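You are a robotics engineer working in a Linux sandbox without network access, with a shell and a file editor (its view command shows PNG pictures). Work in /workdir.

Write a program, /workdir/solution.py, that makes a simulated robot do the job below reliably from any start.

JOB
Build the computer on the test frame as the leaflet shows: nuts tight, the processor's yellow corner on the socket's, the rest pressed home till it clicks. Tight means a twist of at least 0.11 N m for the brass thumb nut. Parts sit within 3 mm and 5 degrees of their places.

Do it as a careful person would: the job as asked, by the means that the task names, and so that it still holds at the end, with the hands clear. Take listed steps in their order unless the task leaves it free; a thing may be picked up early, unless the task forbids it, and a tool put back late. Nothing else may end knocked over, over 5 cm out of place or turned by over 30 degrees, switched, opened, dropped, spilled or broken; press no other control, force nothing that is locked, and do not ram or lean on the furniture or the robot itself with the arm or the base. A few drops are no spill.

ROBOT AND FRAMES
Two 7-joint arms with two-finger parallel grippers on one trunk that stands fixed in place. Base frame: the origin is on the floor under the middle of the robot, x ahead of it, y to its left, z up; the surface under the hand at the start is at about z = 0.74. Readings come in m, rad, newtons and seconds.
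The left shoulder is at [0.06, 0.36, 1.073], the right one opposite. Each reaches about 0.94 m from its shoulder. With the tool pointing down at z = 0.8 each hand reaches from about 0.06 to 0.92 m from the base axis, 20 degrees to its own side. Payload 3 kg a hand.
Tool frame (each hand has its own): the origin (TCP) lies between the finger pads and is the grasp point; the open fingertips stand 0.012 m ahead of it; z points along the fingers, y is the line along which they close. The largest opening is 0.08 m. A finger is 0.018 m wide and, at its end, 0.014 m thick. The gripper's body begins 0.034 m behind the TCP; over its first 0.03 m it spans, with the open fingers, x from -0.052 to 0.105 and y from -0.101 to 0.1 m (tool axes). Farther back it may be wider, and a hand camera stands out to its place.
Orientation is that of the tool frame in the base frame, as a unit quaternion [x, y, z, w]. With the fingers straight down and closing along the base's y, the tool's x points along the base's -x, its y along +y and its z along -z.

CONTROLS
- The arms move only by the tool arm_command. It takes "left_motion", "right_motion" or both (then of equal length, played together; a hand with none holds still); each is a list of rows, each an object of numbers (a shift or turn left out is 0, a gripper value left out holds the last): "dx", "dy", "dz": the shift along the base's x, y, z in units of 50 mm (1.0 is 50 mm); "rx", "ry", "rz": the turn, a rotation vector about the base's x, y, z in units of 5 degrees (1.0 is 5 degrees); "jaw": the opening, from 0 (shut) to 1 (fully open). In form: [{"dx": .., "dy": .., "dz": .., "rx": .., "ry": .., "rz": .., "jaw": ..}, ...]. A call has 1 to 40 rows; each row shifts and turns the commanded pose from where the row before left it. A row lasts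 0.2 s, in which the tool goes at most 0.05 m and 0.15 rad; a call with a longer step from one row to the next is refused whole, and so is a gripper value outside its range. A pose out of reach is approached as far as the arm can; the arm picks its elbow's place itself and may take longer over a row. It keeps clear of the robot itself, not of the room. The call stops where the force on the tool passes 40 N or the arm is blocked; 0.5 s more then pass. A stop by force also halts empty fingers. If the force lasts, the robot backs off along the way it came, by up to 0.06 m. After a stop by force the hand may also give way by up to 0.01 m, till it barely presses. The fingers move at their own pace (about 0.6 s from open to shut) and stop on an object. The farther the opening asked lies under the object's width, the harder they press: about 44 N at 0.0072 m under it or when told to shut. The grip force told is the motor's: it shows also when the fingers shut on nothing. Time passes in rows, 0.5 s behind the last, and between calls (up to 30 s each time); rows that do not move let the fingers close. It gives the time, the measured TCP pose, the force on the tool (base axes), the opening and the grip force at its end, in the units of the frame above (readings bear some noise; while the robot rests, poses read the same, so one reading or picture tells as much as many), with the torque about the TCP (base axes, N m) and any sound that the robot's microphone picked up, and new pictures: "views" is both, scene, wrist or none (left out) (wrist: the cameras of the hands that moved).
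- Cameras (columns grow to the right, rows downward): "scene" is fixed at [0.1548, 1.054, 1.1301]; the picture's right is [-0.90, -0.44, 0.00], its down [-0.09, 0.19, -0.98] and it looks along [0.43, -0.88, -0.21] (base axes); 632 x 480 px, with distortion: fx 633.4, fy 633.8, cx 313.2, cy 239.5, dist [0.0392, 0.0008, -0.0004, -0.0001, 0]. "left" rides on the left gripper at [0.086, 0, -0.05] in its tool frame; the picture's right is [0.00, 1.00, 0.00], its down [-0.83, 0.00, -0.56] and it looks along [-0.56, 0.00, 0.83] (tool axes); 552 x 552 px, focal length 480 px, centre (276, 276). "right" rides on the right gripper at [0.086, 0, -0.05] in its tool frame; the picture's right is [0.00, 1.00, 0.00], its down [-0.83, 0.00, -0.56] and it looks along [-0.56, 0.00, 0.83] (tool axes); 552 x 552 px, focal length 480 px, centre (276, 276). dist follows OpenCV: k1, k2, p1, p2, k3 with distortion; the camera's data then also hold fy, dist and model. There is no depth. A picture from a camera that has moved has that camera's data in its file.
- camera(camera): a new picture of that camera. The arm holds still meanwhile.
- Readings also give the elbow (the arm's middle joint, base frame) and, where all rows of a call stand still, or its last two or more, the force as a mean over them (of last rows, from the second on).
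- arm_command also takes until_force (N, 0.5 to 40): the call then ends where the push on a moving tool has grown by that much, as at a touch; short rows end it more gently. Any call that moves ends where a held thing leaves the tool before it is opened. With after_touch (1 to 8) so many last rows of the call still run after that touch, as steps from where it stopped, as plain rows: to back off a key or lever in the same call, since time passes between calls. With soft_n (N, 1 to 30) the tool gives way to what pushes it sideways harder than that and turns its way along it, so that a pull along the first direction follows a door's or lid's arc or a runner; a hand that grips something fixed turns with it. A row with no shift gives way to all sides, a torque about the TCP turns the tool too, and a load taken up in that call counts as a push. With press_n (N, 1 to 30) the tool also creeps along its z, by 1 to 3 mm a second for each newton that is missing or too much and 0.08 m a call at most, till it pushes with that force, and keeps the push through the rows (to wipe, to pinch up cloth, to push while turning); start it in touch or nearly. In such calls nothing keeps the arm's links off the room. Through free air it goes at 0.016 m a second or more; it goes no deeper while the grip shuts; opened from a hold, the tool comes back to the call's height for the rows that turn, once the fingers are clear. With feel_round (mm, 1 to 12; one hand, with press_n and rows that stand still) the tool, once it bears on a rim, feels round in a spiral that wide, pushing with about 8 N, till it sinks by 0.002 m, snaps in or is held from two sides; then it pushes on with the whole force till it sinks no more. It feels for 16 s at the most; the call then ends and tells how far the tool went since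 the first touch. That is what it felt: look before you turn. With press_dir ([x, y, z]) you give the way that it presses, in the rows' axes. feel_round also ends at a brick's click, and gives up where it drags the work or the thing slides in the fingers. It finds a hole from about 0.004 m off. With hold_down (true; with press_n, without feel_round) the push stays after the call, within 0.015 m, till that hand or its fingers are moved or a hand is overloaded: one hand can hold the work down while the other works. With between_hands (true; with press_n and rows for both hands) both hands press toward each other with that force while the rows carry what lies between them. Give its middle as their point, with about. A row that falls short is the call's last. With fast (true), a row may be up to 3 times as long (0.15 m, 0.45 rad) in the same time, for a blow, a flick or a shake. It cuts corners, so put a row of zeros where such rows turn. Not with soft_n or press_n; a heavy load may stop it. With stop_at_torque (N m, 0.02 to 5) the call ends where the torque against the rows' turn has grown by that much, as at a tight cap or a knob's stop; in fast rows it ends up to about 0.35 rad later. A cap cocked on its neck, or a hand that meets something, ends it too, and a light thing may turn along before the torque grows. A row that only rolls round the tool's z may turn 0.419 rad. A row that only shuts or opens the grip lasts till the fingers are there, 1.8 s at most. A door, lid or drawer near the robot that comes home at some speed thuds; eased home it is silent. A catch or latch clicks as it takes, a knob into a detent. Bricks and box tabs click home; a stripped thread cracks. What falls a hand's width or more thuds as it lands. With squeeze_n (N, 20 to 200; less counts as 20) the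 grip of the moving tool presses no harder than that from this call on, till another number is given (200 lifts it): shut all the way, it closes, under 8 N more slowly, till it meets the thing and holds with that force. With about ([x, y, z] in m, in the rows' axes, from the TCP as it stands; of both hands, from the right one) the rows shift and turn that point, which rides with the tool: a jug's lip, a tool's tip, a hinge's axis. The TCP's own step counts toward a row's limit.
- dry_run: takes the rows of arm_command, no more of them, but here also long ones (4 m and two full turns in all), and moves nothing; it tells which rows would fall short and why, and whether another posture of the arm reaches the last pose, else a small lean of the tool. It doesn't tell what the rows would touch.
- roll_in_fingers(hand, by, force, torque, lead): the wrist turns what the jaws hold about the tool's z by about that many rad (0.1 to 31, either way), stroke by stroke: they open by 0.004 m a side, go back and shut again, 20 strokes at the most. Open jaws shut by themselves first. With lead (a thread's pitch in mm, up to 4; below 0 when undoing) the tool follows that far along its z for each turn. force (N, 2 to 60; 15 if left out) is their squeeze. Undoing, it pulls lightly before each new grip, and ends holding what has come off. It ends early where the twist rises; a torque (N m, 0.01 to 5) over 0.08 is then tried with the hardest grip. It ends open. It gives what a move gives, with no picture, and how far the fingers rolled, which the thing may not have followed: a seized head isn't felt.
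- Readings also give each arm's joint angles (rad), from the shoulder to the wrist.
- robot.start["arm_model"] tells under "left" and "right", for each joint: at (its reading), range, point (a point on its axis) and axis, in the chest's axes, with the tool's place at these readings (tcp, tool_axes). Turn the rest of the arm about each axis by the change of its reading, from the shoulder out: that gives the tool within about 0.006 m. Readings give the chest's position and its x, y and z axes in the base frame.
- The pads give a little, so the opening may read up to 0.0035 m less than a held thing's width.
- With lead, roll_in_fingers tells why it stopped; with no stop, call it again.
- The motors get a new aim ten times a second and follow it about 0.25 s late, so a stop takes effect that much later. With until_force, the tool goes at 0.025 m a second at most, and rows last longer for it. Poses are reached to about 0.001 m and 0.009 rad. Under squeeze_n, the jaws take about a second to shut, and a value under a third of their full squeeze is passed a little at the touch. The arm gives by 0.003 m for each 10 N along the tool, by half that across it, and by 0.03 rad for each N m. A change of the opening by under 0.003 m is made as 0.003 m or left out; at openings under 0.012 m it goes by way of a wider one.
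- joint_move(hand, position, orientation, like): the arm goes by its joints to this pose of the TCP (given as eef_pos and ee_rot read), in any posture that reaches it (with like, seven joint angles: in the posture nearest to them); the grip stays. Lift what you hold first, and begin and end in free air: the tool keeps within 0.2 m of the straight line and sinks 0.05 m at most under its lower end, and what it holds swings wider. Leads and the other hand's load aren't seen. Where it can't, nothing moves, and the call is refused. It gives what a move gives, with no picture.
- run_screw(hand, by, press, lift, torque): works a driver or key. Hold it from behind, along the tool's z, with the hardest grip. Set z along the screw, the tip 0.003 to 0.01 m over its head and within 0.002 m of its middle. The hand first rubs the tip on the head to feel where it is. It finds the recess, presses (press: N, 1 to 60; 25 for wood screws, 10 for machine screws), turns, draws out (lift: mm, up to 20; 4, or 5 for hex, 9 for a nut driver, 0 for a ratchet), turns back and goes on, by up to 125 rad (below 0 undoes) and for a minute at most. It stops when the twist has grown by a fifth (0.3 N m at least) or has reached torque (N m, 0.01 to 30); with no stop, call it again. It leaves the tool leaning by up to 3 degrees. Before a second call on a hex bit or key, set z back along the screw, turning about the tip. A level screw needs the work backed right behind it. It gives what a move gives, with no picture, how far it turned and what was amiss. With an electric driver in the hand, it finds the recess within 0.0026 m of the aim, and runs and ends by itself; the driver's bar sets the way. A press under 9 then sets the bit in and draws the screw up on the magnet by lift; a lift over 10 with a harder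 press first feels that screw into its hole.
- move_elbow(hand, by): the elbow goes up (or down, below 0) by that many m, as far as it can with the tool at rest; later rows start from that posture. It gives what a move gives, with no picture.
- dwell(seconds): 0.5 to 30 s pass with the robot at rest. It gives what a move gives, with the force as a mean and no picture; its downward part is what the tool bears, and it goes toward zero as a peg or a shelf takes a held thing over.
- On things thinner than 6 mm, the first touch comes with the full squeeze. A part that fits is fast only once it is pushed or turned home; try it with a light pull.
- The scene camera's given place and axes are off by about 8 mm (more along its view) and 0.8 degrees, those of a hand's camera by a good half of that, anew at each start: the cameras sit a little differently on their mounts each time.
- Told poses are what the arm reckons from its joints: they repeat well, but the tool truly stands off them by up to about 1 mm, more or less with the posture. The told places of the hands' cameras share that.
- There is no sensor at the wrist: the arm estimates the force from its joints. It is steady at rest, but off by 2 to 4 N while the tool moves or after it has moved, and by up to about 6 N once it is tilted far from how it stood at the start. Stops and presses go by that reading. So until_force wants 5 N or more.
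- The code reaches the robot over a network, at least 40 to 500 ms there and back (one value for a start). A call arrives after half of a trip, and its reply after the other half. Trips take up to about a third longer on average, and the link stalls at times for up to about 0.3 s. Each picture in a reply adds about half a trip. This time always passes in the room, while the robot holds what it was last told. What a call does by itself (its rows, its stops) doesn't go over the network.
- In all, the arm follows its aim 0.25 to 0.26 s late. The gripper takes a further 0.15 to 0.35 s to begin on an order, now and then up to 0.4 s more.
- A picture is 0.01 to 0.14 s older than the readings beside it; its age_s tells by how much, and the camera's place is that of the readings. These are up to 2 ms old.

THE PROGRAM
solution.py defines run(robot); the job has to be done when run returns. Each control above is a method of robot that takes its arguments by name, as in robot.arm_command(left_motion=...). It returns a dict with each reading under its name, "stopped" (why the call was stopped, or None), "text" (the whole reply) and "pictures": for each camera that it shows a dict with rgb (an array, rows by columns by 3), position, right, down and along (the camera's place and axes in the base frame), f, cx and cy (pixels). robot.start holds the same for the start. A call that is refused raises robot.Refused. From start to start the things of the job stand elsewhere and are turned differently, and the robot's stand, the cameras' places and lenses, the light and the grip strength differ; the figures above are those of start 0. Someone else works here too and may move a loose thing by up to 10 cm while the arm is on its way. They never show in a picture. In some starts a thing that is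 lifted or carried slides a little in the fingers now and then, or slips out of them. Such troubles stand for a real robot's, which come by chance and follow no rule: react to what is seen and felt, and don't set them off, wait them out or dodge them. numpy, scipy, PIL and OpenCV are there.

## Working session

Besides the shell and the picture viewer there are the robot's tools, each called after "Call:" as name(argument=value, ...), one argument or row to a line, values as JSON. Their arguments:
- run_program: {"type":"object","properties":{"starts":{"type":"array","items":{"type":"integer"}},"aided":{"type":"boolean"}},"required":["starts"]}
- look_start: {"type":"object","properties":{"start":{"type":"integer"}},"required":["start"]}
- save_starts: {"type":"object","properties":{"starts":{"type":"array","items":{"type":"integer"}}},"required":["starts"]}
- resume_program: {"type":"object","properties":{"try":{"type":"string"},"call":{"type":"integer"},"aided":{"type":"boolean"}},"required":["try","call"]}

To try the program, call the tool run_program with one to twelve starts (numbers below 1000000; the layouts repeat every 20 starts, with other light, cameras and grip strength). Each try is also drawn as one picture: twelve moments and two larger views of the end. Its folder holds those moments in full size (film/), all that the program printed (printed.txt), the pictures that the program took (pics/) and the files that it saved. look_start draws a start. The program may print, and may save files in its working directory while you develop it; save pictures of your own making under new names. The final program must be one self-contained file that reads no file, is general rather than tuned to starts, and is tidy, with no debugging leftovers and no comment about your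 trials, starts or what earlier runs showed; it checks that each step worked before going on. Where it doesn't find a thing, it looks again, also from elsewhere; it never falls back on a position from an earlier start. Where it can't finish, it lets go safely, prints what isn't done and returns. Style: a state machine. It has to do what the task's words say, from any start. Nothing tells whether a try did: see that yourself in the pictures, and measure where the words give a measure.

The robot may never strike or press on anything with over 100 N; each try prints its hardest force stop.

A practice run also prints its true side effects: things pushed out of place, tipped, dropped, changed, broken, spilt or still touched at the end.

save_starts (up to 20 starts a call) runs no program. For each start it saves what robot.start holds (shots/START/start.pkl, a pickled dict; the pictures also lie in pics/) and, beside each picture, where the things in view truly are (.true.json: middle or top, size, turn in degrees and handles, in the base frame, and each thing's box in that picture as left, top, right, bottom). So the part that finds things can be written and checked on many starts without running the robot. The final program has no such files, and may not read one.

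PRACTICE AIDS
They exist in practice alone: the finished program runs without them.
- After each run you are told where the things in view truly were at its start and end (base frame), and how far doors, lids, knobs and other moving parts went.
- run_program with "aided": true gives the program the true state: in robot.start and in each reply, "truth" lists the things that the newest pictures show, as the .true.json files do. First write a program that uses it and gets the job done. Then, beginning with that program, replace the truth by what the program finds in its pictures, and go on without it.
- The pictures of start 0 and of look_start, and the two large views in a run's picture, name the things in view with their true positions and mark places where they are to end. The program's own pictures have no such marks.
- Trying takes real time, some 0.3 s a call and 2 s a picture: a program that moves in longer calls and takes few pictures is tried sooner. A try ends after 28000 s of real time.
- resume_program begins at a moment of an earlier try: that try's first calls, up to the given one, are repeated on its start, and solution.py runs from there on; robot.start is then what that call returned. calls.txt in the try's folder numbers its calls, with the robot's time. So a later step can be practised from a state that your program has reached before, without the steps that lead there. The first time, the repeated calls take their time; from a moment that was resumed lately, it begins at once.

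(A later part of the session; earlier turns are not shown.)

```bash
cd /workdir && cat src/40_motion.py src/50_bench.py
```

```text
# ---------------------------------------------------------------- arms

FULL_OPENING = 0.08
WRIST_TRAVEL = 152.0
ARM_LENGTH, WRIST_OFFSET, HAND_LENGTH = 0.712, 0.088, 0.2104
FOLDED, CRAMPED = 0.26, 0.31    # from shoulder to wrist: the least, and where the elbow has to swing in


class Arm:
    """One arm, moved to absolute poses, with what it holds."""

    def __init__(self, robot, side):
        self.robot, self.side = robot, side
        self.sign = 1 if side == "left" else -1
        self.shoulder = np.array(robot.start["arm_model"][side]["point"][0]) + robot.start["chest position"]
        self.clicked = self.calibrated = False
        self.load = self.hold = self.grip = self.grip_seen = self.grip_support = None
        self.note(robot.start)
        self.aim, self.mount = self.pose, Mount(self.picture, self.pose)

    def note(self, reply):
        side = self.side
        self.pose = pose(reply[side + "_eef_pos"], Rotation.from_quat(reply[side + "_ee_rot"]).as_matrix())
        self.force, self.opening = np.array(reply[side + "_force"]), reply[side + "_grip_width"]
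        self.joints, self.elbow = np.array(reply[side + "_joint angles"]), np.array(reply[side + "_elbow"])
        self.text, self.stopped, self.picture = reply["text"], reply["stopped"], reply["pictures"].get(side)
        for sound in re.findall(r"snap|pop", " ".join(re.findall(r"heard:.*", self.text))):
            self.clicked = sound == "snap"
        if self.load:
            self.load.pose = self.pose @ self.grip

    def azimuth(self, tool):
        return heading(tool[:3, 3] - self.shoulder)

    def wrist(self, tool):
        """The yaw of a tool pose, counted from the middle of the wrist's travel."""
        return wrap(tool_yaw(tool) - self.azimuth(tool) + 45 * self.sign)

    def stretch(self, tool):
        """The share of the arm's length that a tool pose needs."""
        x, y, z = self.span(tool) @ tool[:3, :3]
        return np.hypot(np.hypot(x, y) - WRIST_OFFSET, z) / ARM_LENGTH

    def span(self, tool):
        """The way from the shoulder to the wrist."""
        return tool[:3, 3] - HAND_LENGTH * tool[:3, 2] - self.shoulder

    def cramped(self, tool):
        return np.linalg.norm(self.span(tool)[:2]) < CRAMPED

    def reaches(self, tool):
        rolls = [self.wrist(tool), self.wrist(tool) - 60 * self.sign * self.cramped(tool)]
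        return np.linalg.norm(self.span(tool)) >= FOLDED and self.stretch(tool) < 1 and np.abs(rolls).max() < WRIST_TRAVEL

    def unfolded(self, tool):
        """The tool pose, moved out from the shoulder if the arm cannot fold up so far."""
        span = self.span(tool)
        scale = np.sqrt(max(FOLDED ** 2 - span[2] ** 2, 0)) / np.linalg.norm(span[:2])
        return shifted(tool, span * [1, 1, 0] * max(scale - 1, 0))

    def holds(self, width):
        return -4.5 * MM < self.opening - width < 2 * MM and self.opening > width / 3

    def play(self, path, jaw=None, **options):
        """Runs rows through these poses. False if the call ended early."""
        for first in range(0, len(path), 40):
            rows = []
            for place in path[first:first + 40]:
                twist = difference(place, self.aim)
                values = np.r_[twist[:3] / 0.05, np.degrees(twist[3:]) / 5]
                rows.append(dict(zip(("dx", "dy", "dz", "rx", "ry", "rz"), values.tolist())))
                if jaw is not None:
                    rows[-1]["jaw"] = float(np.clip(jaw / FULL_OPENING, 0, 1))
                self.aim = place
            self.note(self.robot.arm_command(**{self.side + "_motion": rows}, **options))
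            if self.stopped or "out of reach" in self.text:
                self.aim = self.pose
                return False
        if "press_n" in options:
            self.aim = self.pose
        elif np.linalg.norm(self.force) < 5 and not options:
            self.aim = shifted(self.aim, (self.pose[:3, 3] - self.aim[:3, 3]) / 2)
        return True

    def path(self, start, goals, step=0.04):
        """Straight ways through the goals, turning the way round that the wrist allows."""
        way = []
        for goal in goals:
            yaw = self.wrist(goal) - self.wrist(start) + wrap(self.azimuth(goal) - self.azimuth(start))
            rest = Rotation.from_matrix(turn("z", -yaw) @ goal[:3, :3] @ start[:3, :3].T).as_rotvec()
            shift = goal[:3, 3] - start[:3, 3]
            count = int(max(np.linalg.norm(shift) / step, (abs(np.radians(yaw)) + np.linalg.norm(rest)) / 0.14)) + 1
            way += [pose(start[:3, 3] + shift * s, turn("z", yaw * s) @ spin(rest * s) @ start[:3, :3])
                    for s in np.arange(1, count + 1) / count] + [goal]
            start = goal
        return [self.unfolded(place) for place in way]

    def move(self, *goals, step=0.04, **options):
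        if not self.play(self.path(self.aim, goals, step), **options):
            raise Trouble(f"the {self.side} hand was stopped on its way")

    def settle(self, goal, points=np.zeros((1, 3)), within=0.7 * MM):
        """Corrects the tool's pose till the points (in its frame) are where the goal has them."""
        goal = self.unfolded(goal)
        for _ in range(8):
            if np.linalg.norm((apply(goal, points) - apply(self.pose, points))[:, :2], axis=1).max() < within:
                break
            self.move(goal)

    def set_jaws(self, opening):
        self.play([self.aim], jaw=opening)

    def press(self, force, rows=12, **options):
        """Creeps down till the hand bears on something with that force."""
        self.play([self.aim] * rows, press_n=force, press_dir=[0, 0, -1], **options)

    def roll(self, angle, torque):
        """One stroke on a thumb nut: how far the fingers rolled, and whether they met the torque."""
        self.note(self.robot.roll_in_fingers(hand=self.side, by=angle, force=15, torque=torque, lead=THREAD_LEAD))
        self.aim = self.pose
        rolled = re.search(r"fingers rolled: (-?[\d.]+)", self.text)
        return float(rolled[1]) if rolled else 0.0, "rose to the torque" in self.text

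    def roll_to(self, goal):
        """Rolls the open hand round its own axis, then makes up the rest of the way."""
        angle = np.radians(self.wrist(self.aim) - self.wrist(goal))
        shares = np.linspace(0, 1, int(abs(angle) / 0.4) + 2)[1:]
        if not self.play([self.aim @ pose(rotation=spin(UP * angle * share)) for share in shares] + [goal, goal]):
            raise Trouble(f"the {self.side} hand was stopped on its way")

    def untwist(self, roomy):
        """Brings the upper arm back to its plain posture, or without room for that just the elbow back up."""
        if self.cramped(self.pose) or tilt(self.pose) < 130:
            return
        aside = turn("z", heading(self.span(self.pose)))[:, 1]
        if roomy and abs(self.joints[2]) > 0.6:
            like = np.r_[-np.radians(self.azimuth(self.pose)), self.joints[1:] * [1, 0, 1, 0, 1, 1]]
            quaternion = Rotation.from_matrix(self.aim[:3, :3]).as_quat()
            with suppress(self.robot.Refused):
                self.note(self.robot.joint_move(hand=self.side, position=self.aim[:3, 3].tolist(),
                                                orientation=quaternion.tolist(), like=like.tolist()))
                self.aim = self.pose
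        elif abs((self.elbow - self.shoulder) @ aside) > 0.15:
            self.note(self.robot.move_elbow(hand=self.side, by=0.3))

    def look(self):
        self.note(self.robot.arm_command(**{self.side + "_motion": [{}]}, views="wrist"))
        return View(self.picture, self.pose, self.mount, self.opening)

    def viewpoint(self, target, distance, rotation, above=0.0):
        """The tool pose from which a point shows in the picture's middle, or so many degrees above it."""
        ray = self.mount.told[:3, :3] @ turn("x", above)[:, 2]
        return pose(target - rotation @ (self.mount.told[:3, 3] + distance * ray), rotation)


# ---------------------------------------------------------------- the bench

TABLE_HEIGHT = 0.74
TABLE = Shape([box(500, 0, 3000, 3000, -50, 0)])
UNEXPLORED = Shape([box(500, 0, 3000, 3000, -50, 290)])
TRAVEL_GAP = 12 * MM
ELBOW_ROOM = 0.38

Option = namedtuple("Option", "cost arm hold opening place")
NO_OPTION = Option(np.inf, None, None, None, None)
Plan = namedtuple("Plan", "pick meeting seating", defaults=[NO_OPTION] * 2)


def cheapest(options):
    return min(options, key=lambda option: option.cost, default=NO_OPTION)


def feasible(options):
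    return sorted((option for option in options if option.cost < np.inf), key=lambda option: option.cost)


def way_out(tool):
    """The steepest direction in which open fingers slide off what they hold."""
    way = UP - tool[2, 1] * tool[:3, 1]
    return way / np.linalg.norm(way)


def crowding(room):
    """Near zero with room all round, more for each thing that is close, endless at a touch."""
    return (np.exp(-room / (2 * MM)) + 0.05 * np.exp(-room / (10 * MM))).sum() if room.min() > 0 else np.inf


class Bench:
    """What is known to be on the table, and how the hands get about among it."""

    def __init__(self, robot):
        self.arms = [Arm(robot, side) for side in ("left", "right")]
        self.table, self.ground = TABLE_HEIGHT, UNEXPLORED
        self.things = []
        self.chance, self.whim = np.random.default_rng(0), 0.0

    def other(self, arm):
        return self.arms[arm is self.arms[0]]

    def all(self, kind):
        return [thing for thing in self.things if thing.kind is kind]

    def sure(self, kind):
        return [thing for thing in self.all(kind) if thing.score >= SURE]

    def forget(self, thing):
        self.things = [other for other in self.things if other is not thing]

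    def around(self, arm, *without):
        """Everything but this arm's hand, its load and the things named."""
        other = self.other(arm)
        return [Body(hand_shape(other.opening), other.pose)] + [thing for thing in self.things if thing not in (arm.load, *without)]

    def fixed(self, *without):
        """The table and what is on it, but for the things named."""
        return [Body(self.ground, pose(UP * self.table))] + [thing for thing in self.things if thing not in without]

    def room(self, arm, tool, opening=None):
        """The least gap round the hand and its load at a tool pose."""
        moving = [(hand_shape(max(arm.opening, opening or 0)).solids, tool)]
        if arm.load:
            moving.append((arm.load.shape.solids, tool @ arm.grip))
        bodies = self.around(arm)[:1] + self.fixed(arm.load)
        return min(gaps(*solids, body).min() for body in bodies for solids in moving)

    # ------------------------------------------------------------ choosing holds

    def option(self, arm, hold, place, part, giver=()):
        """The best opening for the fingers round the part if it stands at place, and how awkward that is."""
        tool = place @ hold.pose
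        if tool[2, 2] > -0.7 or not arm.reaches(tool):
            return NO_OPTION
        widest = hand_shape(FULL_OPENING).solids
        bodies = [body for body in [*self.fixed(part), *giver] if gaps(widest, tool, body, UP * 0.06).min() < 0.04]
        cost = hold.cost + 0.1 * (arm.wrist(tool) / WRIST_TRAVEL) ** 4 + 0.3 * arm.stretch(tool) ** 12
        across, unseen = -arm.sign * tool[1, 3] - 0.15, apply(inverse(hold.pose), part.shape.points)[:, 0].max() - 0.07
        cost += 0.2 * arm.cramped(tool) + 3 * max(across, 0) + 10 * max(unseen, 0) + self.whim * self.chance.random()
        options = []
        for margin in np.array([6, 4, 2.5, 1.6]) * MM:
            opening = min(hold.width + 2 * margin, FULL_OPENING)
            room = [gaps(hand_shape(opening).solids, tool, body, way_out(tool) * 0.06) for body in bodies]
            options.append(Option(cost + crowding(np.concatenate(room + [[margin, margin]])), arm, hold, opening, place))
        return cheapest(options)

    def seating(self, held, part, seat):
        """The best of the part's like turns on its seat, sooner the one that it has."""
        options = []
        for k in range(part.kind.turns):
            option = self.option(held.arm, held.hold, seat @ offset(yaw=360 * k / part.kind.turns), part)
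            if option.cost < np.inf:
                options.append(option._replace(cost=option.cost + abs(difference(option.place, held.place)[5]) / 15))
        return cheapest(options)

    def direct(self, pick, part, seat):
        return Plan(pick, seating=self.seating(pick, part, seat))

    def relayed(self, pick, part, seat):
        """The plan in which the part, held from its side, is shown upright to the other hand."""
        giver, taker, options = pick.arm, self.other(pick.arm), []
        if abs(pick.hold.pose[2, 2]) > 0.4:
            return Plan(pick)
        rotation = turn("z", -90 * giver.sign - heading(pick.hold.pose[:3, 2]))
        for shift in product((-0.04, -0.1), (0.0, 0.08, 0.16, -0.08), (0.2, 0.25)):
            place = pose(seat[:3, 3] * [1, 1, 0] + UP * self.table + shift, rotation)
            hand = Body(hand_shape(pick.hold.width), place @ pick.hold.pose)
            bodies = self.fixed(part)
            if giver.stretch(hand.pose) < 0.95 and all(gaps(hand.shape.solids, hand.pose, b).min() > 0.025 for b in bodies):
                options += [self.option(taker, hold, place, part, [hand]) for hold in part.kind.holds]
            if cheapest(options).cost < 1:
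                break
        for meeting in feasible(options)[:8]:
            seating = self.seating(meeting, part, seat)
            if seating.cost < np.inf:
                return Plan(pick, meeting, seating._replace(cost=meeting.cost + seating.cost))
        return Plan(pick)

    def picks(self, part):
        return feasible([self.option(arm, hold, part.pose, part) for arm in self.arms for hold in part.kind.holds])

    def plan(self, part, seat):
        """How best to pick the part up and, if it can be done from that hold, to get it onto its seat."""
        picks = self.picks(part)
        for planner in (self.direct, self.relayed):
            best, least = None, np.inf
            for pick in picks:
                plan = planner(pick, part, seat) if pick.cost < least else Plan(pick)
                if pick.cost + plan.seating.cost < least:
                    best, least = plan, pick.cost + plan.seating.cost
            if best:
                return best
        return Plan(cheapest(picks))

    def blocker(self, part, seat, plan):
        """A loose part that can be taken out of the way, and without which there would be a better plan."""
        for thing in sorted(self.things, key=lambda thing: apart(thing.pose, part.pose)):
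            if thing.kind in PARTS and thing is not part and gaps(part.shape.solids, part.pose, thing).min() < 0.04 and self.picks(thing):
                without = copy(self)
                without.forget(thing)
                if not plan.pick.arm or without.plan(part, seat).seating.arm:
                    return thing
        return None

    def free_place(self, arm, part):
        """A roomy place in a tray, in reach of both hands if may be, for the part to lie as it did."""
        options, other = [], self.other(arm)
        rest = resting(part.shape, part.pose[:3, :3])
        for tray in self.all(BOARD_TRAY) + self.all(PARTS_TRAY):
            for x, y in product(np.arange(-90, 91, 30), np.arange(-105, 106, 30)):
                place = shifted(rest, (tray.pose @ offset(x, y))[:3, 3])
                room = [gaps(part.shape.solids, raised(place, 2 * MM), body, UP * 0.1) for body in self.fixed(part)]
                cost = crowding(np.concatenate(room) / 5) + max(arm.stretch(place @ arm.hold.pose), other.stretch(place @ arm.hold.pose)) ** 8
                if cost < np.inf:
                    option = self.option(arm, arm.hold, place, part)
                    options.append(option._replace(cost=option.cost + cost))
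        return cheapest(options)

    # ------------------------------------------------------------ getting about

    def carry(self, arm, goal, opening=None):
        """Takes the hand, with what it holds, up, across and down to the goal, as low as is safe."""
        start = arm.aim
        low, high = sorted((start[2, 3], goal[2, 3]))
        for height, detour in product([*high + np.arange(0, 0.36, 0.01), *np.arange(high, low, -0.03)[1:], low], (0.0, 0.12)):
            up, over = raised(start, max(height - start[2, 3], 0)), raised(goal, height - goal[2, 3])
            across = [shifted(up, [-detour, 0, 0]), shifted(over, [-detour, 0, 0])] * (detour > 0) + [over]
            if all(arm.stretch(p) < 1 and self.room(arm, p, opening) > TRAVEL_GAP for p in [up] + arm.path(up, across)):
                if opening is not None and height > start[2, 3]:
                    arm.move(up)
                    up = arm.aim
                arm.move(up, *across, goal, jaw=opening)
                return arm.untwist(not arm.load and self.room(arm, goal) > 0.1)
        raise Trouble(f"there is no free way for the {arm.side} hand")

    def above(self, arm, tool, opening=None):
        """The tool pose, or the nearest above it with room all round."""
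        for height in np.arange(0, 0.2, 0.005):
            if self.room(arm, raised(tool, height), opening) > TRAVEL_GAP:
                return raised(tool, height)
        raise Trouble(f"there is no room for the {arm.side} hand")

    def park(self, arm, beside):
        """Takes the hand off to its own side of a place, unless it is there."""
        if (arm.pose[1, 3] - beside[1]) * arm.sign < ELBOW_ROOM:
            spot = [np.clip(beside[0], 0.42, 0.5), beside[1] + (ELBOW_ROOM + 0.04) * arm.sign, self.table + 0.24]
            self.carry(arm, self.above(arm, pose(spot, facing(0))))

    def make_way(self, arm, target):
        """Gets the other hand, if it is empty, out of this one's way to the target."""
        if not self.other(arm).load:
            self.park(self.other(arm), target)

    def travel(self, arm, tool, opening=None):
        """Takes the hand to the tool pose, or as near above it as there is room."""
        self.make_way(arm, tool[:3, 3])
        self.carry(arm, self.above(arm, tool, opening), opening)

    def vantage(self, arm, target, distance, yaw=0.0, lean=34.0):
        """The free pose in easy reach, most like the one asked for, from which the camera looks at the target."""
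        self.make_way(arm, target)
        turns = product((0, 30, -30, 60, -60, 90, -90, 135, -135, 180), (0, -12, -24, -36, -48), (1, 0.85, 1.2))
        for swing, tip, scale in sorted(turns, key=lambda t: abs(t[0]) / 60 - t[1] / 12 + 8 * abs(t[2] - 1)):
            tool = arm.viewpoint(target, distance * scale, facing(yaw + swing, lean + tip))
            if arm.reaches(tool) and 0.31 < arm.stretch(tool) < 0.97 and self.room(arm, tool, FULL_OPENING) > 2 * TRAVEL_GAP:
                return tool
        return None
```

```bash
cd /workdir && sed -n 1,260p src/60_job.py
```

```text
# ---------------------------------------------------------------- the job

ATTEMPTS = 6
SURVEY_SPOTS = [(0.48, 0.25), (0.48, -0.05), (0.48, -0.38), (0.72, 0.0), (0.7, 0.3), (0.7, -0.35), (0.4, 0.55), (0.4, -0.62)]
CALIBRATION_VIEWS = [(0.0, 0, 30, 0.28), (0.06, 0, 0, 0.25), (-0.06, 0, 0, 0.25), (0.0, 60, 10, 0.22),
                     (0.0, 0, 0, 0.17), (0.0, -55, 10, 0.22), (0.0, -110, 15, 0.25)]
RUN_TORQUE, SNUG_TORQUE = 0.14, 0.2
PUSH_LIMIT = 34.0


class Job:
    """The state machine: each state is a method that returns the next state."""

    def __init__(self, robot):
        self.robot, self.bench = robot, Bench(robot)
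        self.todo = [(kind, seat) for kind in PARTS for seat in kind.seats]
        self.base = self.part = self.arm = self.plan = self.on_base = self.origin = self.last_seen = None
        self.attempts, self.fast, self.base_views = 0, False, []
        self.trouble = self.failed = None

    def run(self):
        state = State.SURVEY
        while state is not State.END:
            try:
                state = getattr(self, state.name.lower())()
            except (Trouble, self.robot.Refused) as trouble:
                self.trouble, self.failed = trouble, state
                self.attempts += 1
                state = State.END if state is State.FINISH else State.RECOVER if self.attempts <= ATTEMPTS + 2 else State.FINISH
        self.report()

    @property
    def seat(self):
        return self.base.pose @ self.todo[0][1]

    # ------------------------------------------------------------ looking

    def wanted(self, kind):
        """How many loose things of that kind there are."""
        return sum(kind is other for other, _ in self.todo) or int(kind in FURNITURE)

    def take_stock(self, view, arm, kinds):
        """Follows the known things in a picture, and seeks those that are gone and the doubtful ones of these kinds."""
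        bench, kinds = self.bench, list(kinds)
        for thing in bench.things:
            others = bench.around(arm, thing)
            if view.sees(thing.points, others).mean() > 0.7 and not follow(thing, view, others):
                kinds.append(thing.kind)
        for kind in dict.fromkeys(kinds):
            others = bench.around(arm, *[thing for thing in bench.things if thing.score < SURE])
            if self.base and kind is self.base.kind:
                for found in likeliest(detect(kind, view, bench.table, others), lambda kind: 1):
                    self.base.pose, self.base.score = found.pose, found.score
            elif len(bench.sure(kind)) < self.wanted(kind):
                certain = [thing for thing in bench.things if thing is self.base or thing.kind in FURNITURE and kind in PARTS]
                bench.things = likeliest(bench.things + detect(kind, view, bench.table, others), self.wanted, certain)

    def overlook(self, target, distance, kinds, lean=34.0, arm=None):
        """Takes stock of a spot with the hand that is nearer to it."""
        bench = self.bench
        for arm in [arm] if arm else sorted(bench.arms, key=lambda arm: np.linalg.norm(arm.shoulder - target)):
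            tool = bench.vantage(arm, target, distance, lean=lean)
            if tool is not None:
                bench.travel(arm, tool, FULL_OPENING)
                return self.take_stock(arm.look(), arm, kinds)

    def find_base(self):
        """Looks for the frame, with all that is on it, till it shows again."""
        for spot in [self.base.pose[:2, 3], *SURVEY_SPOTS]:
            if not self.base.score:
                self.overlook(np.r_[spot, self.bench.table], 0.42, [self.base.kind])
        if not self.base.score:
            raise Trouble("the test frame is not to be found")

    def calibrate(self, arm):
        """Learns how the hand's camera sits from pictures of the mainboard."""
        bench = self.bench
        board = self.base if self.base.kind is not FRAME else bench.all(BOARD)[0]
        views = []
        for aside, yaw, lean, distance in CALIBRATION_VIEWS:
            tool = bench.vantage(arm, board.pose[:3, 3] + [0, aside, 0], distance, yaw * arm.sign, lean)
            if tool is not None:
                bench.travel(arm, tool, FULL_OPENING)
                views.append(arm.look())
        if not calibrate(board, views):
            board.score = 0.0
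            raise Trouble("the mainboard is not where it was")
        arm.calibrated = True
        for leaflet in bench.all(LEAFLET) * (not bench.other(arm).calibrated):
            self.overlook(leaflet.middle, 0.5, [], lean=0, arm=arm)

    def measure_base(self, arm, tool):
        """Measures the frame or board from two sides, with the hand turned as at the tool pose."""
        bench, yaw, self.base_views = self.bench, tool_yaw(tool), []
        bare = self.base.kind is FRAME
        middle = self.base.pose[:3, 3] if bare else (self.base.pose[:3, 3] + self.seat[:3, 3]) / 2
        for aside in (-0.05, 0.05):
            place = bench.vantage(arm, middle + turn("z", yaw)[:, 1] * aside, 0.27 if bare else 0.22, yaw, lean=12)
            if place is not None:
                bench.travel(arm, place, FULL_OPENING)
                self.base_views.append(arm.look())
        self.locate_base(arm, self.base_views, level(14, 3))

    def examine(self, arm, thing, tool, opening):
        """Measures a thing from above and a little aside, then from where the hand comes down to the tool pose."""
        bench = self.bench
        over = arm.viewpoint(thing.middle, 0.11 + 1.2 * thing.radius, tool[:3, :3], max(20 - 300 * thing.radius, 5))
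        bench.make_way(arm, tool[:3, 3])
        others = bench.around(arm, thing)

        def merit(place):
            seen = Sight(place, arm.mount, opening).sees(thing.points, [thing, *others]).mean()
            return arm.reaches(place), seen + 5 * min(bench.room(arm, place, opening), 2 * TRAVEL_GAP)

        bench.travel(arm, max((shifted(over, aside * tool[:3, 1]) for aside in (-0.045, 0.045)), key=merit), opening)
        views = [arm.look()]
        ray = thing.middle - views[0].eye[:3, 3]
        search(thing, views, level(7, 6) + sliding(ray, 4), spread(30, 30, 3, 0.2, 0.2, 30), others)
        if thing.support < RECOGNISED / 2:
            raise Trouble(f"the {thing.kind.name} is not where it was")
        bench.travel(arm, shifted(tool, way_out(tool) * 0.045), opening)
        views.append(arm.look())
        search(thing, views, sliding(ray, 12), UNTILTED, others)
        search(thing, views, level(5, 0.5), UNTILTED, others)
        tilted = Body(thing.shape, thing.pose)
        adjust([tilted], views, [FREE], others, reaches=(6, 5, 4, 3, 2, 1.5, 1.5))
        if tilted.support > thing.support + 0.05:
            thing.pose, thing.support, thing.weakest = tilted.pose, tilted.support, tilted.weakest
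        if thing.weakest < 0.7 * RECOGNISED:
            raise Trouble(f"the {thing.kind.name} is not where it was")
        return views

    def watch_load(self, arm):
        """Takes a picture, and notes it if the held part has slid in the fingers."""
        view = arm.look()
        part, axes = arm.load, view.tool[:3, :3]
        if not arm.holds(arm.hold.width):
            raise Trouble(f"the {part.kind.name} has slipped out")
        seen = Body(part.shape, view.tool @ arm.grip_seen)
        before = seen.points
        adjust([seen], [view], [CLAMPED / 3], axes=axes, reaches=(2, 1.5))
        sagging = sliding(axes[:, 2], 12) + turning(axes[:, 1], 15, seen.pose[:3, 3] - view.tool[:3, 3])
        for ranges in (sagging, sagging + sliding(axes[:, 0], 10)):
            again = Body(part.shape, view.tool @ arm.grip_seen)
            if seen.support < 0.75 * arm.grip_support and search(again, [view], ranges, CLAMPED, axes=axes) > 1.15 * seen.support:
                seen = again
        if seen.support < 0.7 * RECOGNISED:
            raise Trouble(f"the {part.kind.name} lies askew in the fingers")
        if np.linalg.norm(view.project(seen.points) - view.project(before), axis=1).max() > 2:
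            now = inverse(view.tool) @ seen.pose
            arm.grip, arm.grip_seen = now @ inverse(arm.grip_seen) @ arm.grip, now
            part.pose = view.tool @ arm.grip
        view.load = seen
        return view

    def locate_base(self, arm, views, ranges):
        base, others = Body(self.base.shape, self.base.pose), self.bench.around(arm, self.base)
        if not views or search(base, views, ranges, STANDING, others) < RECOGNISED or base.weakest < RECOGNISED / 2:
            self.base.score = 0.0
            raise Trouble("the test frame is not where it was")
        self.base.pose = levelled(base.pose)

    # ------------------------------------------------------------ handling

    def grasp(self, option):
        """Closes the fingers on the part and works out how it sits in them."""
        arm, hold, part = option.arm, option.hold, self.part
        self.examine(arm, part, part.pose @ hold.pose, option.opening)
        tool = part.pose @ hold.pose
        arm.move(shifted(tool, way_out(tool) * 0.035))
        arm.settle(shifted(tool, way_out(tool) * 0.035))
        arm.move(tool, step=0.005, until_force=7)
        arm.settle(tool)
        arm.set_jaws(0)
        view = arm.look()
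        if not arm.holds(hold.width):
            raise Trouble(f"the fingers did not get the {part.kind.name}")
        felt = difference(inverse(view.tool) @ part.pose @ hold.pose, np.eye(4)) * [1, 0, 1, 0, 1, 0]
        seen = Body(part.shape, view.tool @ nudged(np.eye(4), felt) @ inverse(hold.pose))
        adjust([seen], [view], [CLAMPED], axes=view.tool[:3, :3])
        arm.grip_seen, arm.grip_support = inverse(view.tool) @ seen.pose, seen.support
        felt += difference(arm.grip_seen @ hold.pose, np.eye(4)) * [0, 1, 0, 1, 0, 1]
        arm.load, arm.hold, arm.grip = part, hold, nudged(np.eye(4), felt) @ inverse(hold.pose)
        self.arm = arm

    def release(self, arm, opening, way=None):
        """Opens the fingers and draws them off."""
        arm.load = None
        arm.set_jaws(opening)
        way = way_out(arm.pose) if way is None else way
        arm.move(shifted(arm.aim, way * 0.035), step=0.01)

    def free_arc(self, arm, place, opening):
        """The highest yaw and the width (rad) of the widest arc through which the hand can roll."""
        yaws = arm.azimuth(place) - 45 * arm.sign + np.arange(-WRIST_TRAVEL + 7, WRIST_TRAVEL, 5)
        bodies = self.bench.fixed(self.part)
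        runs, run = [], 0
        for yaw in yaws:
            tool = pose(place[:3, 3], facing(yaw))
            room = [gaps(hand_shape(opening).solids, tool, b).min() - 7 * MM * (b in self.bench.all(LEAFLET)) for b in bodies]
            run = run + 1 if min(room) > 0.5 * MM else 0
            runs.append((min(run - 1, 44) * 5, -abs(arm.wrist(tool) - 110), yaw))
        width, _, yaw = max(runs)
        if width < 20:
            raise Trouble("there is no room to turn the nut")
        return yaw, np.radians(width)

    def onward(self):
        """What is to be done next with the part in the hand."""
        if self.arm is self.plan.seating.arm:
            return State.INSERT
        return State.HAND_OVER if self.plan.meeting.arm else State.SET_ASIDE

    # ------------------------------------------------------------ states

    def survey(self):
        """Finds the frame and the trays from high up, then the leaflet behind them and the parts in the trays."""
        bench = self.bench
        for spot in SURVEY_SPOTS:
            if not all(bench.sure(kind) for kind in (FRAME, *TRAYS)):
                self.overlook(np.r_[spot, bench.table], 0.5, (FRAME, *TRAYS), lean=20)
        if not bench.all(FRAME):
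            raise Trouble("the test frame is not to be found")
        self.base = bench.all(FRAME)[0]
        for aside in (0, 0.15, -0.15):
            if not bench.sure(LEAFLET):
                self.overlook(self.base.pose[:3, 3] + [0.27, aside, 0.13], 0.5, [LEAFLET], lean=0)
        for tray, kinds in ((PARTS_TRAY, PARTS[2:]), (BOARD_TRAY, PARTS[:2])):
            for thing in bench.all(tray):
                self.overlook(thing.pose[:3, 3], 0.4, kinds)
        bench.ground = TABLE
        return State.CHOOSE

    def choose(self):
        """Ticks off the step that is done and takes up the next."""
        bench = self.bench
        if self.part:
            kind, seat = self.todo.pop(0)
            bench.forget(self.part)
            if kind is BOARD:
                shape, self.base.pose = joined(BOARD.shape, FRAME.shape, inverse(seat)), levelled(self.part.pose)
            else:
                shape = joined(self.base.shape, kind.shape, seat)
            self.base.shape, self.base.kind = shape, replace(BOARD, name="computer", shape=shape, support=0, seats=())
        self.part, self.last_seen, self.failed, self.attempts, bench.whim = None, None, None, 0, 0.0
        return State.FIND if self.todo else State.FINISH

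    def find(self):
        """Looks for the step's part: where it was, round there, then all over the table."""
        bench, kind, self.part = self.bench, self.todo[0][0], None
        self.find_base()
        spots = [thing.middle for thing in sorted(bench.all(kind), key=lambda thing: apart(thing.pose, self.seat))]
        if self.last_seen is not None:
            spots = [self.last_seen + [*shift, 0] for shift in ((0, 0), (0, 0.12), (0, -0.12))] + spots
        spots += [thing.pose[:3, 3] for thing in bench.all(BOARD_TRAY) + bench.all(PARTS_TRAY) + [self.base]]
        for spot in spots + SURVEY_SPOTS:
            target = pose([*spot[:2], bench.table])
            self.overlook(target[:3, 3], 0.32, [kind])
```

```bash
cd /workdir && sed -n 261,490p src/60_job.py; cat dev.py live.py ed.py fd.py lg.sh
```

```text
            found = [thing for thing in bench.sure(kind) if apart(thing.pose, target) < 0.17]
            if found:
                self.part = min(found, key=lambda thing: apart(thing.pose, target))
                break
        else:
            self.part = max((thing for thing in bench.all(kind) if thing.score), key=lambda thing: thing.score, default=None)
        if self.part is None:
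            raise Trouble(f"the {kind.name} is not to be found")
        self.last_seen, self.fast = self.part.middle, False
        return State.PICK

    def pick(self):
        bench, part = self.bench, self.part
        if part.kind is NUT and self.arm and apart(part.pose, self.seat) < 3 * MM:
            part.pose = raised(self.seat, 4 * MM)
            return State.SCREW
        self.plan = bench.plan(part, self.seat)
        blocker = None if self.plan.seating.arm else bench.blocker(part, self.seat, self.plan)
        if blocker:
            self.part, self.plan = blocker, Plan(bench.picks(blocker)[0])
        pick, _, seating = self.plan
        if not pick.arm:
            raise Trouble(f"no hand can get at the {part.kind.name}")
        for arm in filter(None, (pick.arm, seating.arm)):
            if not arm.calibrated:
                self.calibrate(arm)
                return State.FIND
        if seating.arm:
            self.on_base = inverse(self.base.pose) @ seating.place
            self.measure_base(seating.arm, seating.place @ seating.hold.pose)
        bench.make_way(pick.arm, self.seat[:3, 3])
        self.grasp(pick)
        self.origin = self.part.pose
        pick.arm.move(raised(pick.arm.aim, 0.02), step=0.005)
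        return self.onward()

    def hand_over(self):
        """Shows a part that lay on its side upright to the other hand, which takes it from above."""
        bench, giver = self.bench, self.arm
        goal = self.plan.meeting.place @ inverse(giver.grip)
        bench.travel(giver, pose(goal[:3, 3], facing(tool_yaw(goal))))
        bench.travel(giver, goal)
        self.watch_load(giver)
        self.grasp(self.plan.meeting)
        self.release(giver, giver.hold.width + 10 * MM, -giver.pose[:3, 2])
        giver.move(shifted(giver.aim, -0.2 * giver.pose[:3, 2]))
        bench.park(giver, self.seat[:3, 3])
        self.origin = None
        return State.INSERT

    def set_aside(self):
        """Lays the held part down: where it came from, or else where both hands can get at it."""
        bench, arm, part = self.bench, self.arm, self.part
        helpless = part.kind not in (BOARD, MEMORY, CARD) and not self.plan.seating.arm
        option = bench.free_place(arm, part) if helpless or self.origin is None else bench.option(arm, arm.hold, self.origin, part)
        if option.cost == np.inf:
            raise Trouble(f"there is no place to lay the {part.kind.name} down")
        goal = raised(option.place @ inverse(arm.grip), 0.015)
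        bench.travel(arm, goal)
        arm.move(goal, step=0.005, until_force=7)
        arm.settle(goal)
        arm.press(5)
        self.release(arm, option.opening)
        if part.kind is self.todo[0][0]:
            self.last_seen = part.middle
        self.attempts += 1
        return State.FIND if self.attempts <= ATTEMPTS else State.FINISH

    def insert(self):
        """Lowers the held part into its socket, feeling for it if need be, and lets go."""
        bench, arm, part = self.bench, self.arm, self.part
        kind = part.kind

        def goal(height):
            return raised(self.base.pose @ self.on_base @ inverse(arm.grip), height * MM)

        def height():
            return (part.pose[2, 3] - self.seat[2, 3]) / MM

        bench.travel(arm, goal(kind.rim + 45))
        self.watch_load(arm)
        arm.move(goal(kind.rim + 12), step=0.005, until_force=7)
        near = self.watch_load(arm)
        if kind is not BOARD:
            self.locate_base(arm, self.base_views + [near], level(1, 0.2))
        arm.move(goal(kind.rim + 5))
        arm.settle(goal(kind.rim + 5), apply(arm.grip, part.shape.points[::5]), 0.35 * MM)
        arm.clicked = False
        arm.press(5)
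        if height() > max(kind.rim - 3, 3.2):
            arm.press(8, rows=3, feel_round=min(2 + self.attempts, 4))
        if height() > max(kind.rim - 1.5, 3.2):
            raise Trouble(f"the {kind.name} does not go in")
        self.fast, self.last_seen = arm.clicked, self.seat[:3, 3]
        self.release(arm, self.plan.seating.opening)
        return State.INSPECT

    def inspect(self):
        """Checks by eye that the part is in its socket, and at the end that it is right down."""
        bench, arm, part = self.bench, self.arm, self.part
        kind = part.kind
        swings = (0,) if self.failed is not State.INSPECT else (90, -90, 45, -45)
        tools = [pose(part.middle + UP * 0.015, facing(tool_yaw(arm.pose) + swing)) for swing in swings]
        views = self.examine(arm, part, max(tools, key=lambda tool: min(bench.room(arm, raised(tool, 0.045)), TRAVEL_GAP) * arm.reaches(tool)), FULL_OPENING)
        if kind is not BOARD:
            self.locate_base(arm, views, level(3, 1))
        error = inverse(self.seat) @ part.pose
        askew = 0 if kind is NUT else abs(wrap(heading(error[:3, 0]), 360 / kind.turns))
        home = self.fast or kind.fixing is State.CHOOSE
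        if np.linalg.norm(error[:2, 3]) > 2.5 * MM or askew > 4 or tilt(error) > (2.5 if home else 6):
            raise Trouble(f"the {kind.name} sits askew")
        if error[2, 3] > (1.4 if home else kind.rim + 1.5) * MM:
            raise Trouble(f"the {kind.name} sits too high")
        return State.CHOOSE if home else kind.fixing

    def screw(self):
        """Runs the nut down stroke by stroke till the torque rises, then snugs it."""
        arm, opening, rolled = self.arm, 25 * MM, 0.0
        centre, lowest = self.part.pose[:3, 3] + UP * NUT_HOLD, self.seat[2, 3] + NUT_HOLD
        yaw, arc = self.free_arc(arm, raised(self.seat, NUT_HOLD), opening)
        self.bench.travel(arm, pose(centre + UP * 0.03, facing(yaw)), opening)
        arm.settle(pose(centre + UP * 0.03, facing(yaw)))
        arm.move(pose(centre, facing(yaw)), step=0.005, until_force=7)

        def stroke(angle, torque):
            """The hand gives way as it rolls, which tells where the nut's axis is."""
            arm.roll_to(pose(centre, facing(yaw)))
            before = arm.pose
            angle, tight = arm.roll(min(angle, arc), torque)
            swing = (arm.pose @ inverse(before))[:2]
            if np.trace(swing[:, :2]) < 0:
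                axis = np.linalg.solve(np.eye(2) - swing[:, :2], arm.pose[:2, 3] - swing[:, :2] @ before[:2, 3])
                centre[:2] += 0.6 * (axis - centre[:2])
            centre[2] = max(centre[2] - angle / (2 * np.pi) * THREAD_LEAD * MM, lowest)
            return angle, tight

        while not self.fast and rolled < 70:
            angle, tight = stroke(arc, RUN_TORQUE)
            rolled += max(angle, 0.5)
            if tight:
                stroke(1.2, SNUG_TORQUE)
                self.fast = stroke(0.6, RUN_TORQUE)[1]
        self.release(arm, opening)
        if not self.fast:
            raise Trouble("the thumb nut does not get tight")
        self.part.pose = self.seat
        return State.INSPECT

    def push(self):
        """Bears down on the part with shut fingertips, a little more each time, till it clicks."""
        bench, arm, part = self.bench, self.arm, self.part
        tips = raised(part.pose @ offset(*part.kind.top), 12 * MM)[:3, 3]
        lowest = self.seat[2, 3] + (part.kind.top[2] + 12 - 3) * MM
        tools = [pose(tips, facing(heading(self.base.pose[:3, 0]) + yaw)) for yaw in (0, 90, 180, 270)]

        def awkward(tool):
            room = [gaps(hand_shape(0).solids, raised(tool, -2 * MM), body, UP * 0.04) for body in bench.fixed(part)]
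            return crowding(np.concatenate(room)) + abs(arm.wrist(tool) - arm.wrist(arm.pose)) / 900

        tool = min(filter(arm.reaches, tools), key=awkward)
        bench.travel(arm, raised(tool, 0.025), 0.0)
        arm.set_jaws(0)
        arm.move(raised(tool, 3 * MM), step=0.01)
        arm.settle(raised(tool, 3 * MM))
        for _ in range(30):
            going = arm.play([raised(arm.aim, -1.5 * MM)] * 2, views="none")
            if not going or arm.clicked or arm.force[2] > PUSH_LIMIT or arm.pose[2, 3] < lowest:
                break
        part.pose = raised(part.pose, min(arm.pose[2, 3] - tips[2], 0))
        self.fast = arm.clicked
        arm.move(raised(arm.pose, 0.03))
        if not self.fast:
            raise Trouble(f"the {part.kind.name} does not click")
        return State.INSPECT

    def recover(self):
        """Gets the hands free, sees where things stand and decides where to take the step up again."""
        bench = self.bench
        bench.whim = 0.2 * self.attempts
        for arm in bench.arms:
            if arm.load and not arm.holds(arm.hold.width):
                self.last_seen = arm.load.middle
                bench.forget(arm.load)
                arm.load = None
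            if bench.room(arm, arm.pose) < TRAVEL_GAP and tilt(arm.pose) > 130:
                if not arm.load:
                    arm.set_jaws(arm.opening + 8 * MM)
                arm.move(raised(arm.aim, 0.04), step=0.01)
        holder = next((arm for arm in bench.arms if arm.load), None)
        if self.attempts > ATTEMPTS:
            return State.SET_ASIDE if holder and self.failed is not State.SET_ASIDE else State.FINISH
        if self.base is None:
            return State.SURVEY
        if holder:
            if self.attempts % 3 == 0 or not self.base.score:
                return State.SET_ASIDE
            return self.onward()
        if self.failed in (State.INSERT, State.INSPECT):
            self.overlook(self.base.pose[:3, 3], 0.38, [] if self.fast else [self.todo[0][0]])
        self.find_base()
        if self.fast:
            self.part.pose = self.seat
            return State.INSPECT if self.attempts < 3 else State.CHOOSE
        again = self.failed is State.SCREW or self.failed in (State.PUSH, State.INSPECT) and self.attempts % 2
        return State.INSPECT if again else State.FIND

    def finish(self):
        """Lowers and lets go of anything still held, and takes both hands clear."""
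        for arm in self.bench.arms:
            if arm.load:
                arm.play(arm.path(arm.aim, [raised(arm.aim, self.bench.table - arm.aim[2, 3])]), until_force=6)
                self.release(arm, arm.hold.width + 8 * MM)
        for arm in self.bench.arms * (self.base is not None):
            self.bench.park(arm, self.base.pose[:3, 3])
        return State.END

    def report(self):
        if self.todo:
            print(f"Not done: {', '.join(kind.name for kind, _ in self.todo)}. Last trouble: {self.trouble}.")
        else:
            print("The computer is built.")


def run(robot):
    Job(robot).run()
import pickle, sys, glob, time, re
for f in sorted(glob.glob('/workdir/src/*.py')):
    exec(compile(open(f).read(),f,'exec'))
class Rec:
    """Development only: logs every call and keeps the pictures."""
    def __init__(s,robot):
        s._r=robot; s.start=robot.start; s.Refused=robot.Refused; s.shots=[]; s.f=open('log.txt','w'); s.n=0; s.tag=''; s.strict=True; s.h='left'; s.w={h:robot.start.get(h+'_grip_width') for h in('left','right')}
    def log(s,*a): print(*a,file=s.f,flush=True)
    def __getattr__(s,name):
        fn=getattr(s._r,name)
        def call(**k):
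            try: rep=fn(**k)
            except s._r.Refused as e:
                s.log('REFUSED',name,str(e)[:300]); raise
            s.n+=1
            for h in s.w: s.w[h]=rep.get(h+'_grip_width',s.w[h])
            h=k.get('hand') or k.get('camera') or ('left' if 'left_motion' in k else 'right' if 'right_motion' in k else s.h); s.h=h
            opts={a:(b if not a.endswith('motion') else len(b)) for a,b in k.items() if a not in('hand','camera')}
            if name=='move_elbow': s.log('    elbow',rep[h+'_elbow'],rep[h+'_joint angles'])
            ex=[l[:260] for l in rep['text'].split('\n') if not l.startswith(('left_','right_','chest','time','left joints','right joints','pictures','truth','stops so far'))]
            if 'truth' in rep: s.truth=rep['truth']
            if name=='camera': s.log(f'#{s.n} camera {h}')
            elif k.get('views')=='wrist':
                p=dict(rep['pictures'][h]); p.update(hand=h,width=s.w[h],tag=s.tag,truth=rep.get('truth'),call=s.n,tool=pose(rep[h+'_eef_pos'],Rotation.from_quat(rep[h+'_ee_rot']).as_matrix())); s.shots.append(p)
                s.log(f'#{s.n} shot {len(s.shots)-1} {h} {s.tag}')
            elif name=='dry_run': s.log(f'#{s.n} dry',rep['text'][:160].replace('\n',' | '))
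            else:
                R=Rotation.from_quat(rep[h+'_ee_rot']).as_matrix()@DOWN
                e=Rotation.from_matrix(R).as_euler('ZYX',degrees=True)
                s.log(f"#{s.n} t={rep['time']:.0f} {h[0]} {name[:4]} {' '.join(f'{a[-6:]}={b:.3g}' if isinstance(b,float) else f'{a[-6:]}={b}' for a,b in opts.items())} | {' '.join(f'{x*1e3:.1f}' for x in rep[h+'_eef_pos'])} ypr {e[0]:.1f} {e[1]:.1f} {e[2]:.1f} F {rep[h+'_force']} T {rep[h+'_wrist_torque']} w {rep[h+'_grip_width']*1e3:.1f}/{rep[h+'_grip_force']:.0f}",*ex)
            if s.strict and 'passed its limit' in rep['text']: raise SystemError('force stop')
            return rep
        return call
    def save(s): pickle.dump(s.shots,open('shots.pkl','wb'))
def fmt(T): return ' '.join(f'{x*1e3:.2f}' for x in T[:3,3])+' / '+' '.join(f'{x:.2f}' for x in Rotation.from_matrix(T[:3,:3]).as_euler('ZYX',degrees=True))
def fd(t): return ' '.join(f'{x*1e3:.2f}' for x in t[:3])+' / '+' '.join(f'{x:.2f}' for x in np.degrees(t[3:]))
def main(fn):
    def run(robot):
        r=Rec(robot)
        try: fn(r)
        except SystemError as e: r.log('ABORT',e)
        finally: r.save()
    return run

def views_of(S,mount): return [View(s,s['tool'],mount,s['width']) for s in S]
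def shots(run): return pickle.load(open(glob.glob(f'/workdir/runs/{run:03d}_*')[0]+'/shots.pkl','rb'))
import warnings; warnings.filterwarnings('ignore',message='Gimbal')
def load_ck(run,call=None,start='*'):
    class U(pickle.Unpickler):
        def persistent_load(s,p): return None if p[0]=='R' else (PARTS+FURNITURE)[p[1]]
    path=sorted(glob.glob(f'/workdir/runs/{run:03d}_start{start}/ck{"*" if call is None else f"{call:04d}"}.pkl'))[-1]
    return U(open(path,'rb')).load()[0]
def run_views(run,start='*'):
    j=load_ck(run,None,start); M={a.side:a.mount for a in j.bench.arms}; S=shots(run) if start=='*' else shots_of(run,start)
    return S,(lambda i:View(S[i],S[i]['tool'],M[S[i]['hand']],S[i]['width'])),j
def shots_of(run,start): return pickle.load(open(f'/workdir/runs/{run:03d}_start{start}/shots.pkl','rb'))
"""Development harness: the program of src/ with logging, and optionally the practice aid as its finder."""
import dev, traceback, time
from dev import *
G=dev.__dict__
NAMES={'test frame':'test frame','mainboard':'mainboard','thumb nut':'brass thumb nut','processor':'processor','chipset cooler':'copper chipset cooler','heat sink':'processor heat sink','fan':'processor fan','power module':'yellow power module','memory module':'red memory module','graphics card':'purple graphics card','mainboard tray':'black mainboard tray','component tray':'beige component tray','leaflet':'computer leaflet'}
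R=[None]; J=[None]
def log(*a): R[0].log(*a)
def truth_poses(kind,truth):
    out=[]
    for t in truth or []:
        if t['name']!=NAMES[kind.name]: continue
        c=np.array(t['centre']); lo,hi=kind.shape.solids[:,0].min(0),kind.shape.solids[:,1].max(0); mid=(lo+hi)/2
        if kind is LEAFLET:
            Rm=turn('z',t['yaw']); out.append([pose(np.r_[c[:2],.74]+Rm@[0,-.0965,0]+Rm@turn('x',63.2)@[0,.1485,0],Rm@turn('x',63.2))]); continue
        if t['tilt']<30: Rs=[turn('z',t['yaw'])]
        else: Rs=[turn('z',t['yaw']+k)@ON_SIDE for k in(0,90,180,270)]
        Ts=[pose(c-Rm@mid,Rm) for Rm in Rs]
        if kind in FURNITURE:
            for T in Ts: T[2,3]=.74
        out.append(Ts)
    return out
def aided_detect(kind,view,table,others):
    found=[]
    for Ts in truth_poses(kind,R[0].truth):
        fits=[Thing(kind,T) for T in Ts]
        if any(getattr(o,'kind',0) is kind and np.linalg.norm(o.middle-fits[0].middle)<.015 for o in others): continue
        if len(fits)>1 or kind not in FURNITURE:
            for f in fits: follow(f,view,others)
        found.append(max(fits,key=lambda f:f.score)); found[-1].score=.9
    return found
def nm(b): return getattr(getattr(b,'kind',None),'name','') or next((k.name for k in PARTS+FURNITURE if k.shape is b.shape),'base')
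def harness(aided=False,before=None,verbose=1):
    if aided: G['detect']=aided_detect
    det=G['detect']
    def detect(kind,view,*a,**k):
        t=time.time(); f=det(kind,view,*a,**k); log('    detect',kind.name,[(fmt(b.pose),round(float(b.score),2)) for b in sorted(f,key=lambda b:-b.score)[:5]],f'{time.time()-t:.1f}s'); return f
    G['detect']=detect
    srch=G['search']
    def search(body,views,*a,**k):
        p=body.pose; t=time.time(); s=srch(body,views,*a,**k); who=sys._getframe(1).f_code.co_name
        if who=='locate_base': who=sys._getframe(2).f_code.co_name
        if who not in('follow','calibrate','detect') or s<.3 and sys._getframe(2).f_code.co_name=='take_stock': log(f'    {who} {nm(body)} {len(views)}v {s:.2f}{f"/{body.weakest:.2f}" if len(views)>1 else ""} @ {fmt(body.pose)} d {fd(difference(body.pose,p))} {time.time()-t:.1f}s')
        return s
    G['search']=search
    cal=G['calibrate']
    def calibrate(body,views,*a,**k):
        ok=cal(body,views,*a,**k); log('    calibrated',ok,len(views),round(body.support,2),fmt(body.pose),'mount',fd(difference(views[0].mount.error,np.eye(4)))); return ok
    G['calibrate']=calibrate
    def wrapm(cls,name,pre=None,post=None):
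        fn=getattr(cls,name)
        def w(self,*a,**k):
            if pre: pre(self,*a,**k)
            try: out=fn(self,*a,**k)
            except Trouble as e:
                if name.upper() in State.__members__: log('!! TROUBLE',name,e)
                raise
            if post: post(self,out,*a,**k)
            return out
        setattr(cls,name,w)
    def pre(name):
        def f(j):
            R[0].tag=f"{name}:{j.todo[0][0].name if j.todo else ''}"; log('==',R[0].tag,f'try {j.attempts} real {time.time()-T0:.0f} call {R[0].n}')
            if name in('find','pick','insert','screw','push','hand_over','survey','inspect'): checkpoint(j,name)
        return f
    def rel(j,out=None,*a):
        if j.part is not None: log('    on seat',j.part.kind.name,fmt(inverse(j.seat)@j.part.pose),round(float(j.part.support),2))
    for st in State:
        if st is not State.END: wrapm(Job,st.name.lower(),pre(st.name.lower()),rel if st is State.INSPECT else None)
    def opt(o): return f'{o.cost:.2f} {o.arm.side} hold {fmt(o.hold.pose@pose(rotation=DOWN))} open {o.opening*1e3:.1f} yaw {tool_yaw(o.place@o.hold.pose):.0f}' if o.cost<np.inf else 'none'
    wrapm(Bench,'plan',post=lambda b,out,*a:log('    plan',' | '.join(map(opt,out))))
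    wrapm(Arm,'press',post=lambda a,out,*x,**k:rel(J[0]))
    wrapm(Arm,'settle',post=lambda a,out,goal,*x:log('    settled',fd(difference(goal,a.pose))))
    wrapm(Job,'grasp',post=lambda j,out,o:log('    grip',fd(difference(o.arm.grip@o.hold.pose,np.eye(4))),'seen',fd(difference(o.arm.grip_seen@o.hold.pose,np.eye(4))),round(float(o.arm.grip_support),2)))
    wrapm(Job,'free_arc',post=lambda j,out,*a:log('    arc',out))
    T0=time.time()
    def checkpoint(j,name):
        import io
        kinds={id(k):('K',i) for i,k in enumerate(PARTS+FURNITURE)}
        class P(pickle.Pickler):
            def persistent_id(s,o): return ('R',0) if o is R[0] else kinds.get(id(o))
        f=open(f'ck{R[0].n+R[0].base:04d}.pkl','wb'); pics=[a.picture for a in j.bench.arms]
        for a in j.bench.arms: a.picture=None
        bv=j.base_views
        if name!='insert': j.base_views=[]
        P(f).dump((j,name)); f.close(); j.base_views=bv
        for a,p in zip(j.bench.arms,pics): a.picture=p
    globals()["checkpoint_fn"]=checkpoint
    def run(robot,resume=None):
        r=R[0]=Rec(robot); log('BEGIN',time.strftime('%X')); r.strict=False; r.base=0; r.truth=robot.start.get('truth')
        try:
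            if resume:
                class U(pickle.Unpickler):
                    def persistent_load(s,p): return r if p[0]=='R' else (PARTS+FURNITURE)[p[1]]
                path=glob.glob(f'/workdir/runs/{resume[0]:03d}_*/ck{resume[1]:04d}.pkl')[0]; r.base=resume[1]
                j,name=U(open(path,'rb')).load(); J[0]=j
                if before: name=before(j) or name
                first=[State[name.upper()]]; survey=Job.survey
                Job.survey=lambda s:first.pop() if first else survey(s)
            else:
                j=J[0]=Job(r)
                if before: before(j)
            j.run()
        except SystemError as e: log('ABORT',e)
        except Exception: log(traceback.format_exc())
        finally: r.save(); log('END',f'real {time.time()-T0:.0f}')
    return run
def sub(p,*pairs):
    import glob
    p=glob.glob('/workdir/src/'+p+'*.py')[0] if p.isdigit() else p
    s=open(p).read()
    for a,b in zip(pairs[::2],pairs[1::2]):
        assert s.count(a)==1,(p,a,s.count(a)); s=s.replace(a,b)
    open(p,'w').write(s)
def between(p,a,b,new):
    import glob
    p=glob.glob('/workdir/src/'+p+'*.py')[0] if p.isdigit() else p
    s=open(p).read(); i=s.index(a); j=s.index(b,i+1) if b else len(s); open(p,'w').write(s[:i]+new+s[j:])
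from dev import *
from tools import *
def draw(view,bodies,zoom=2,crop=None,others=(),at=None):
    im=cv2.resize(view.rgb,None,fx=zoom,fy=zoom,interpolation=cv2.INTER_CUBIC); allp=[]
    for b in bodies:
        P=apply(b.pose,b.shape.points); s=view.sees(P,list(bodies)+list(others)); u=(view.project(P[s])+0.5)*zoom-0.5; allp.append(u)
        for x,y in u: cv2.circle(im,(int(round(x*16)),int(round(y*16))),14,(255,0,255),-1,cv2.LINE_AA,4)
    if crop:
        u=np.concatenate(allp); c=((u.min(0)+u.max(0))/2).astype(int) if len(u) else np.array([276*zoom]*2)
        if at is not None: c=((view.project(np.array([at]))[0]+.5)*zoom).astype(int)
        c=np.clip(c,crop//2,552*zoom-crop//2); im=im[c[1]-crop//2:c[1]+crop//2,c[0]-crop//2:c[0]+crop//2]
    return im
src=open('/workdir/fitdims.py').read(); exec(src[src.index('def dims'):])
#!/bin/bash
# the log without the robot calls, save for remarkable ones
d=$1; [ -d "$d" ] || d=$(ls -d /workdir/runs/$(printf %03d $((10#${1:-0})))_* 2>/dev/null); [ -d "$d" ] || d=$(/workdir/last.sh)
grep -E '^[^#]|stopped|heard|reach|REFUSED|feel' $d/log.txt | sed -E 's/ T \[[^]]*\]//' | cut -c1-${2:-230}
```

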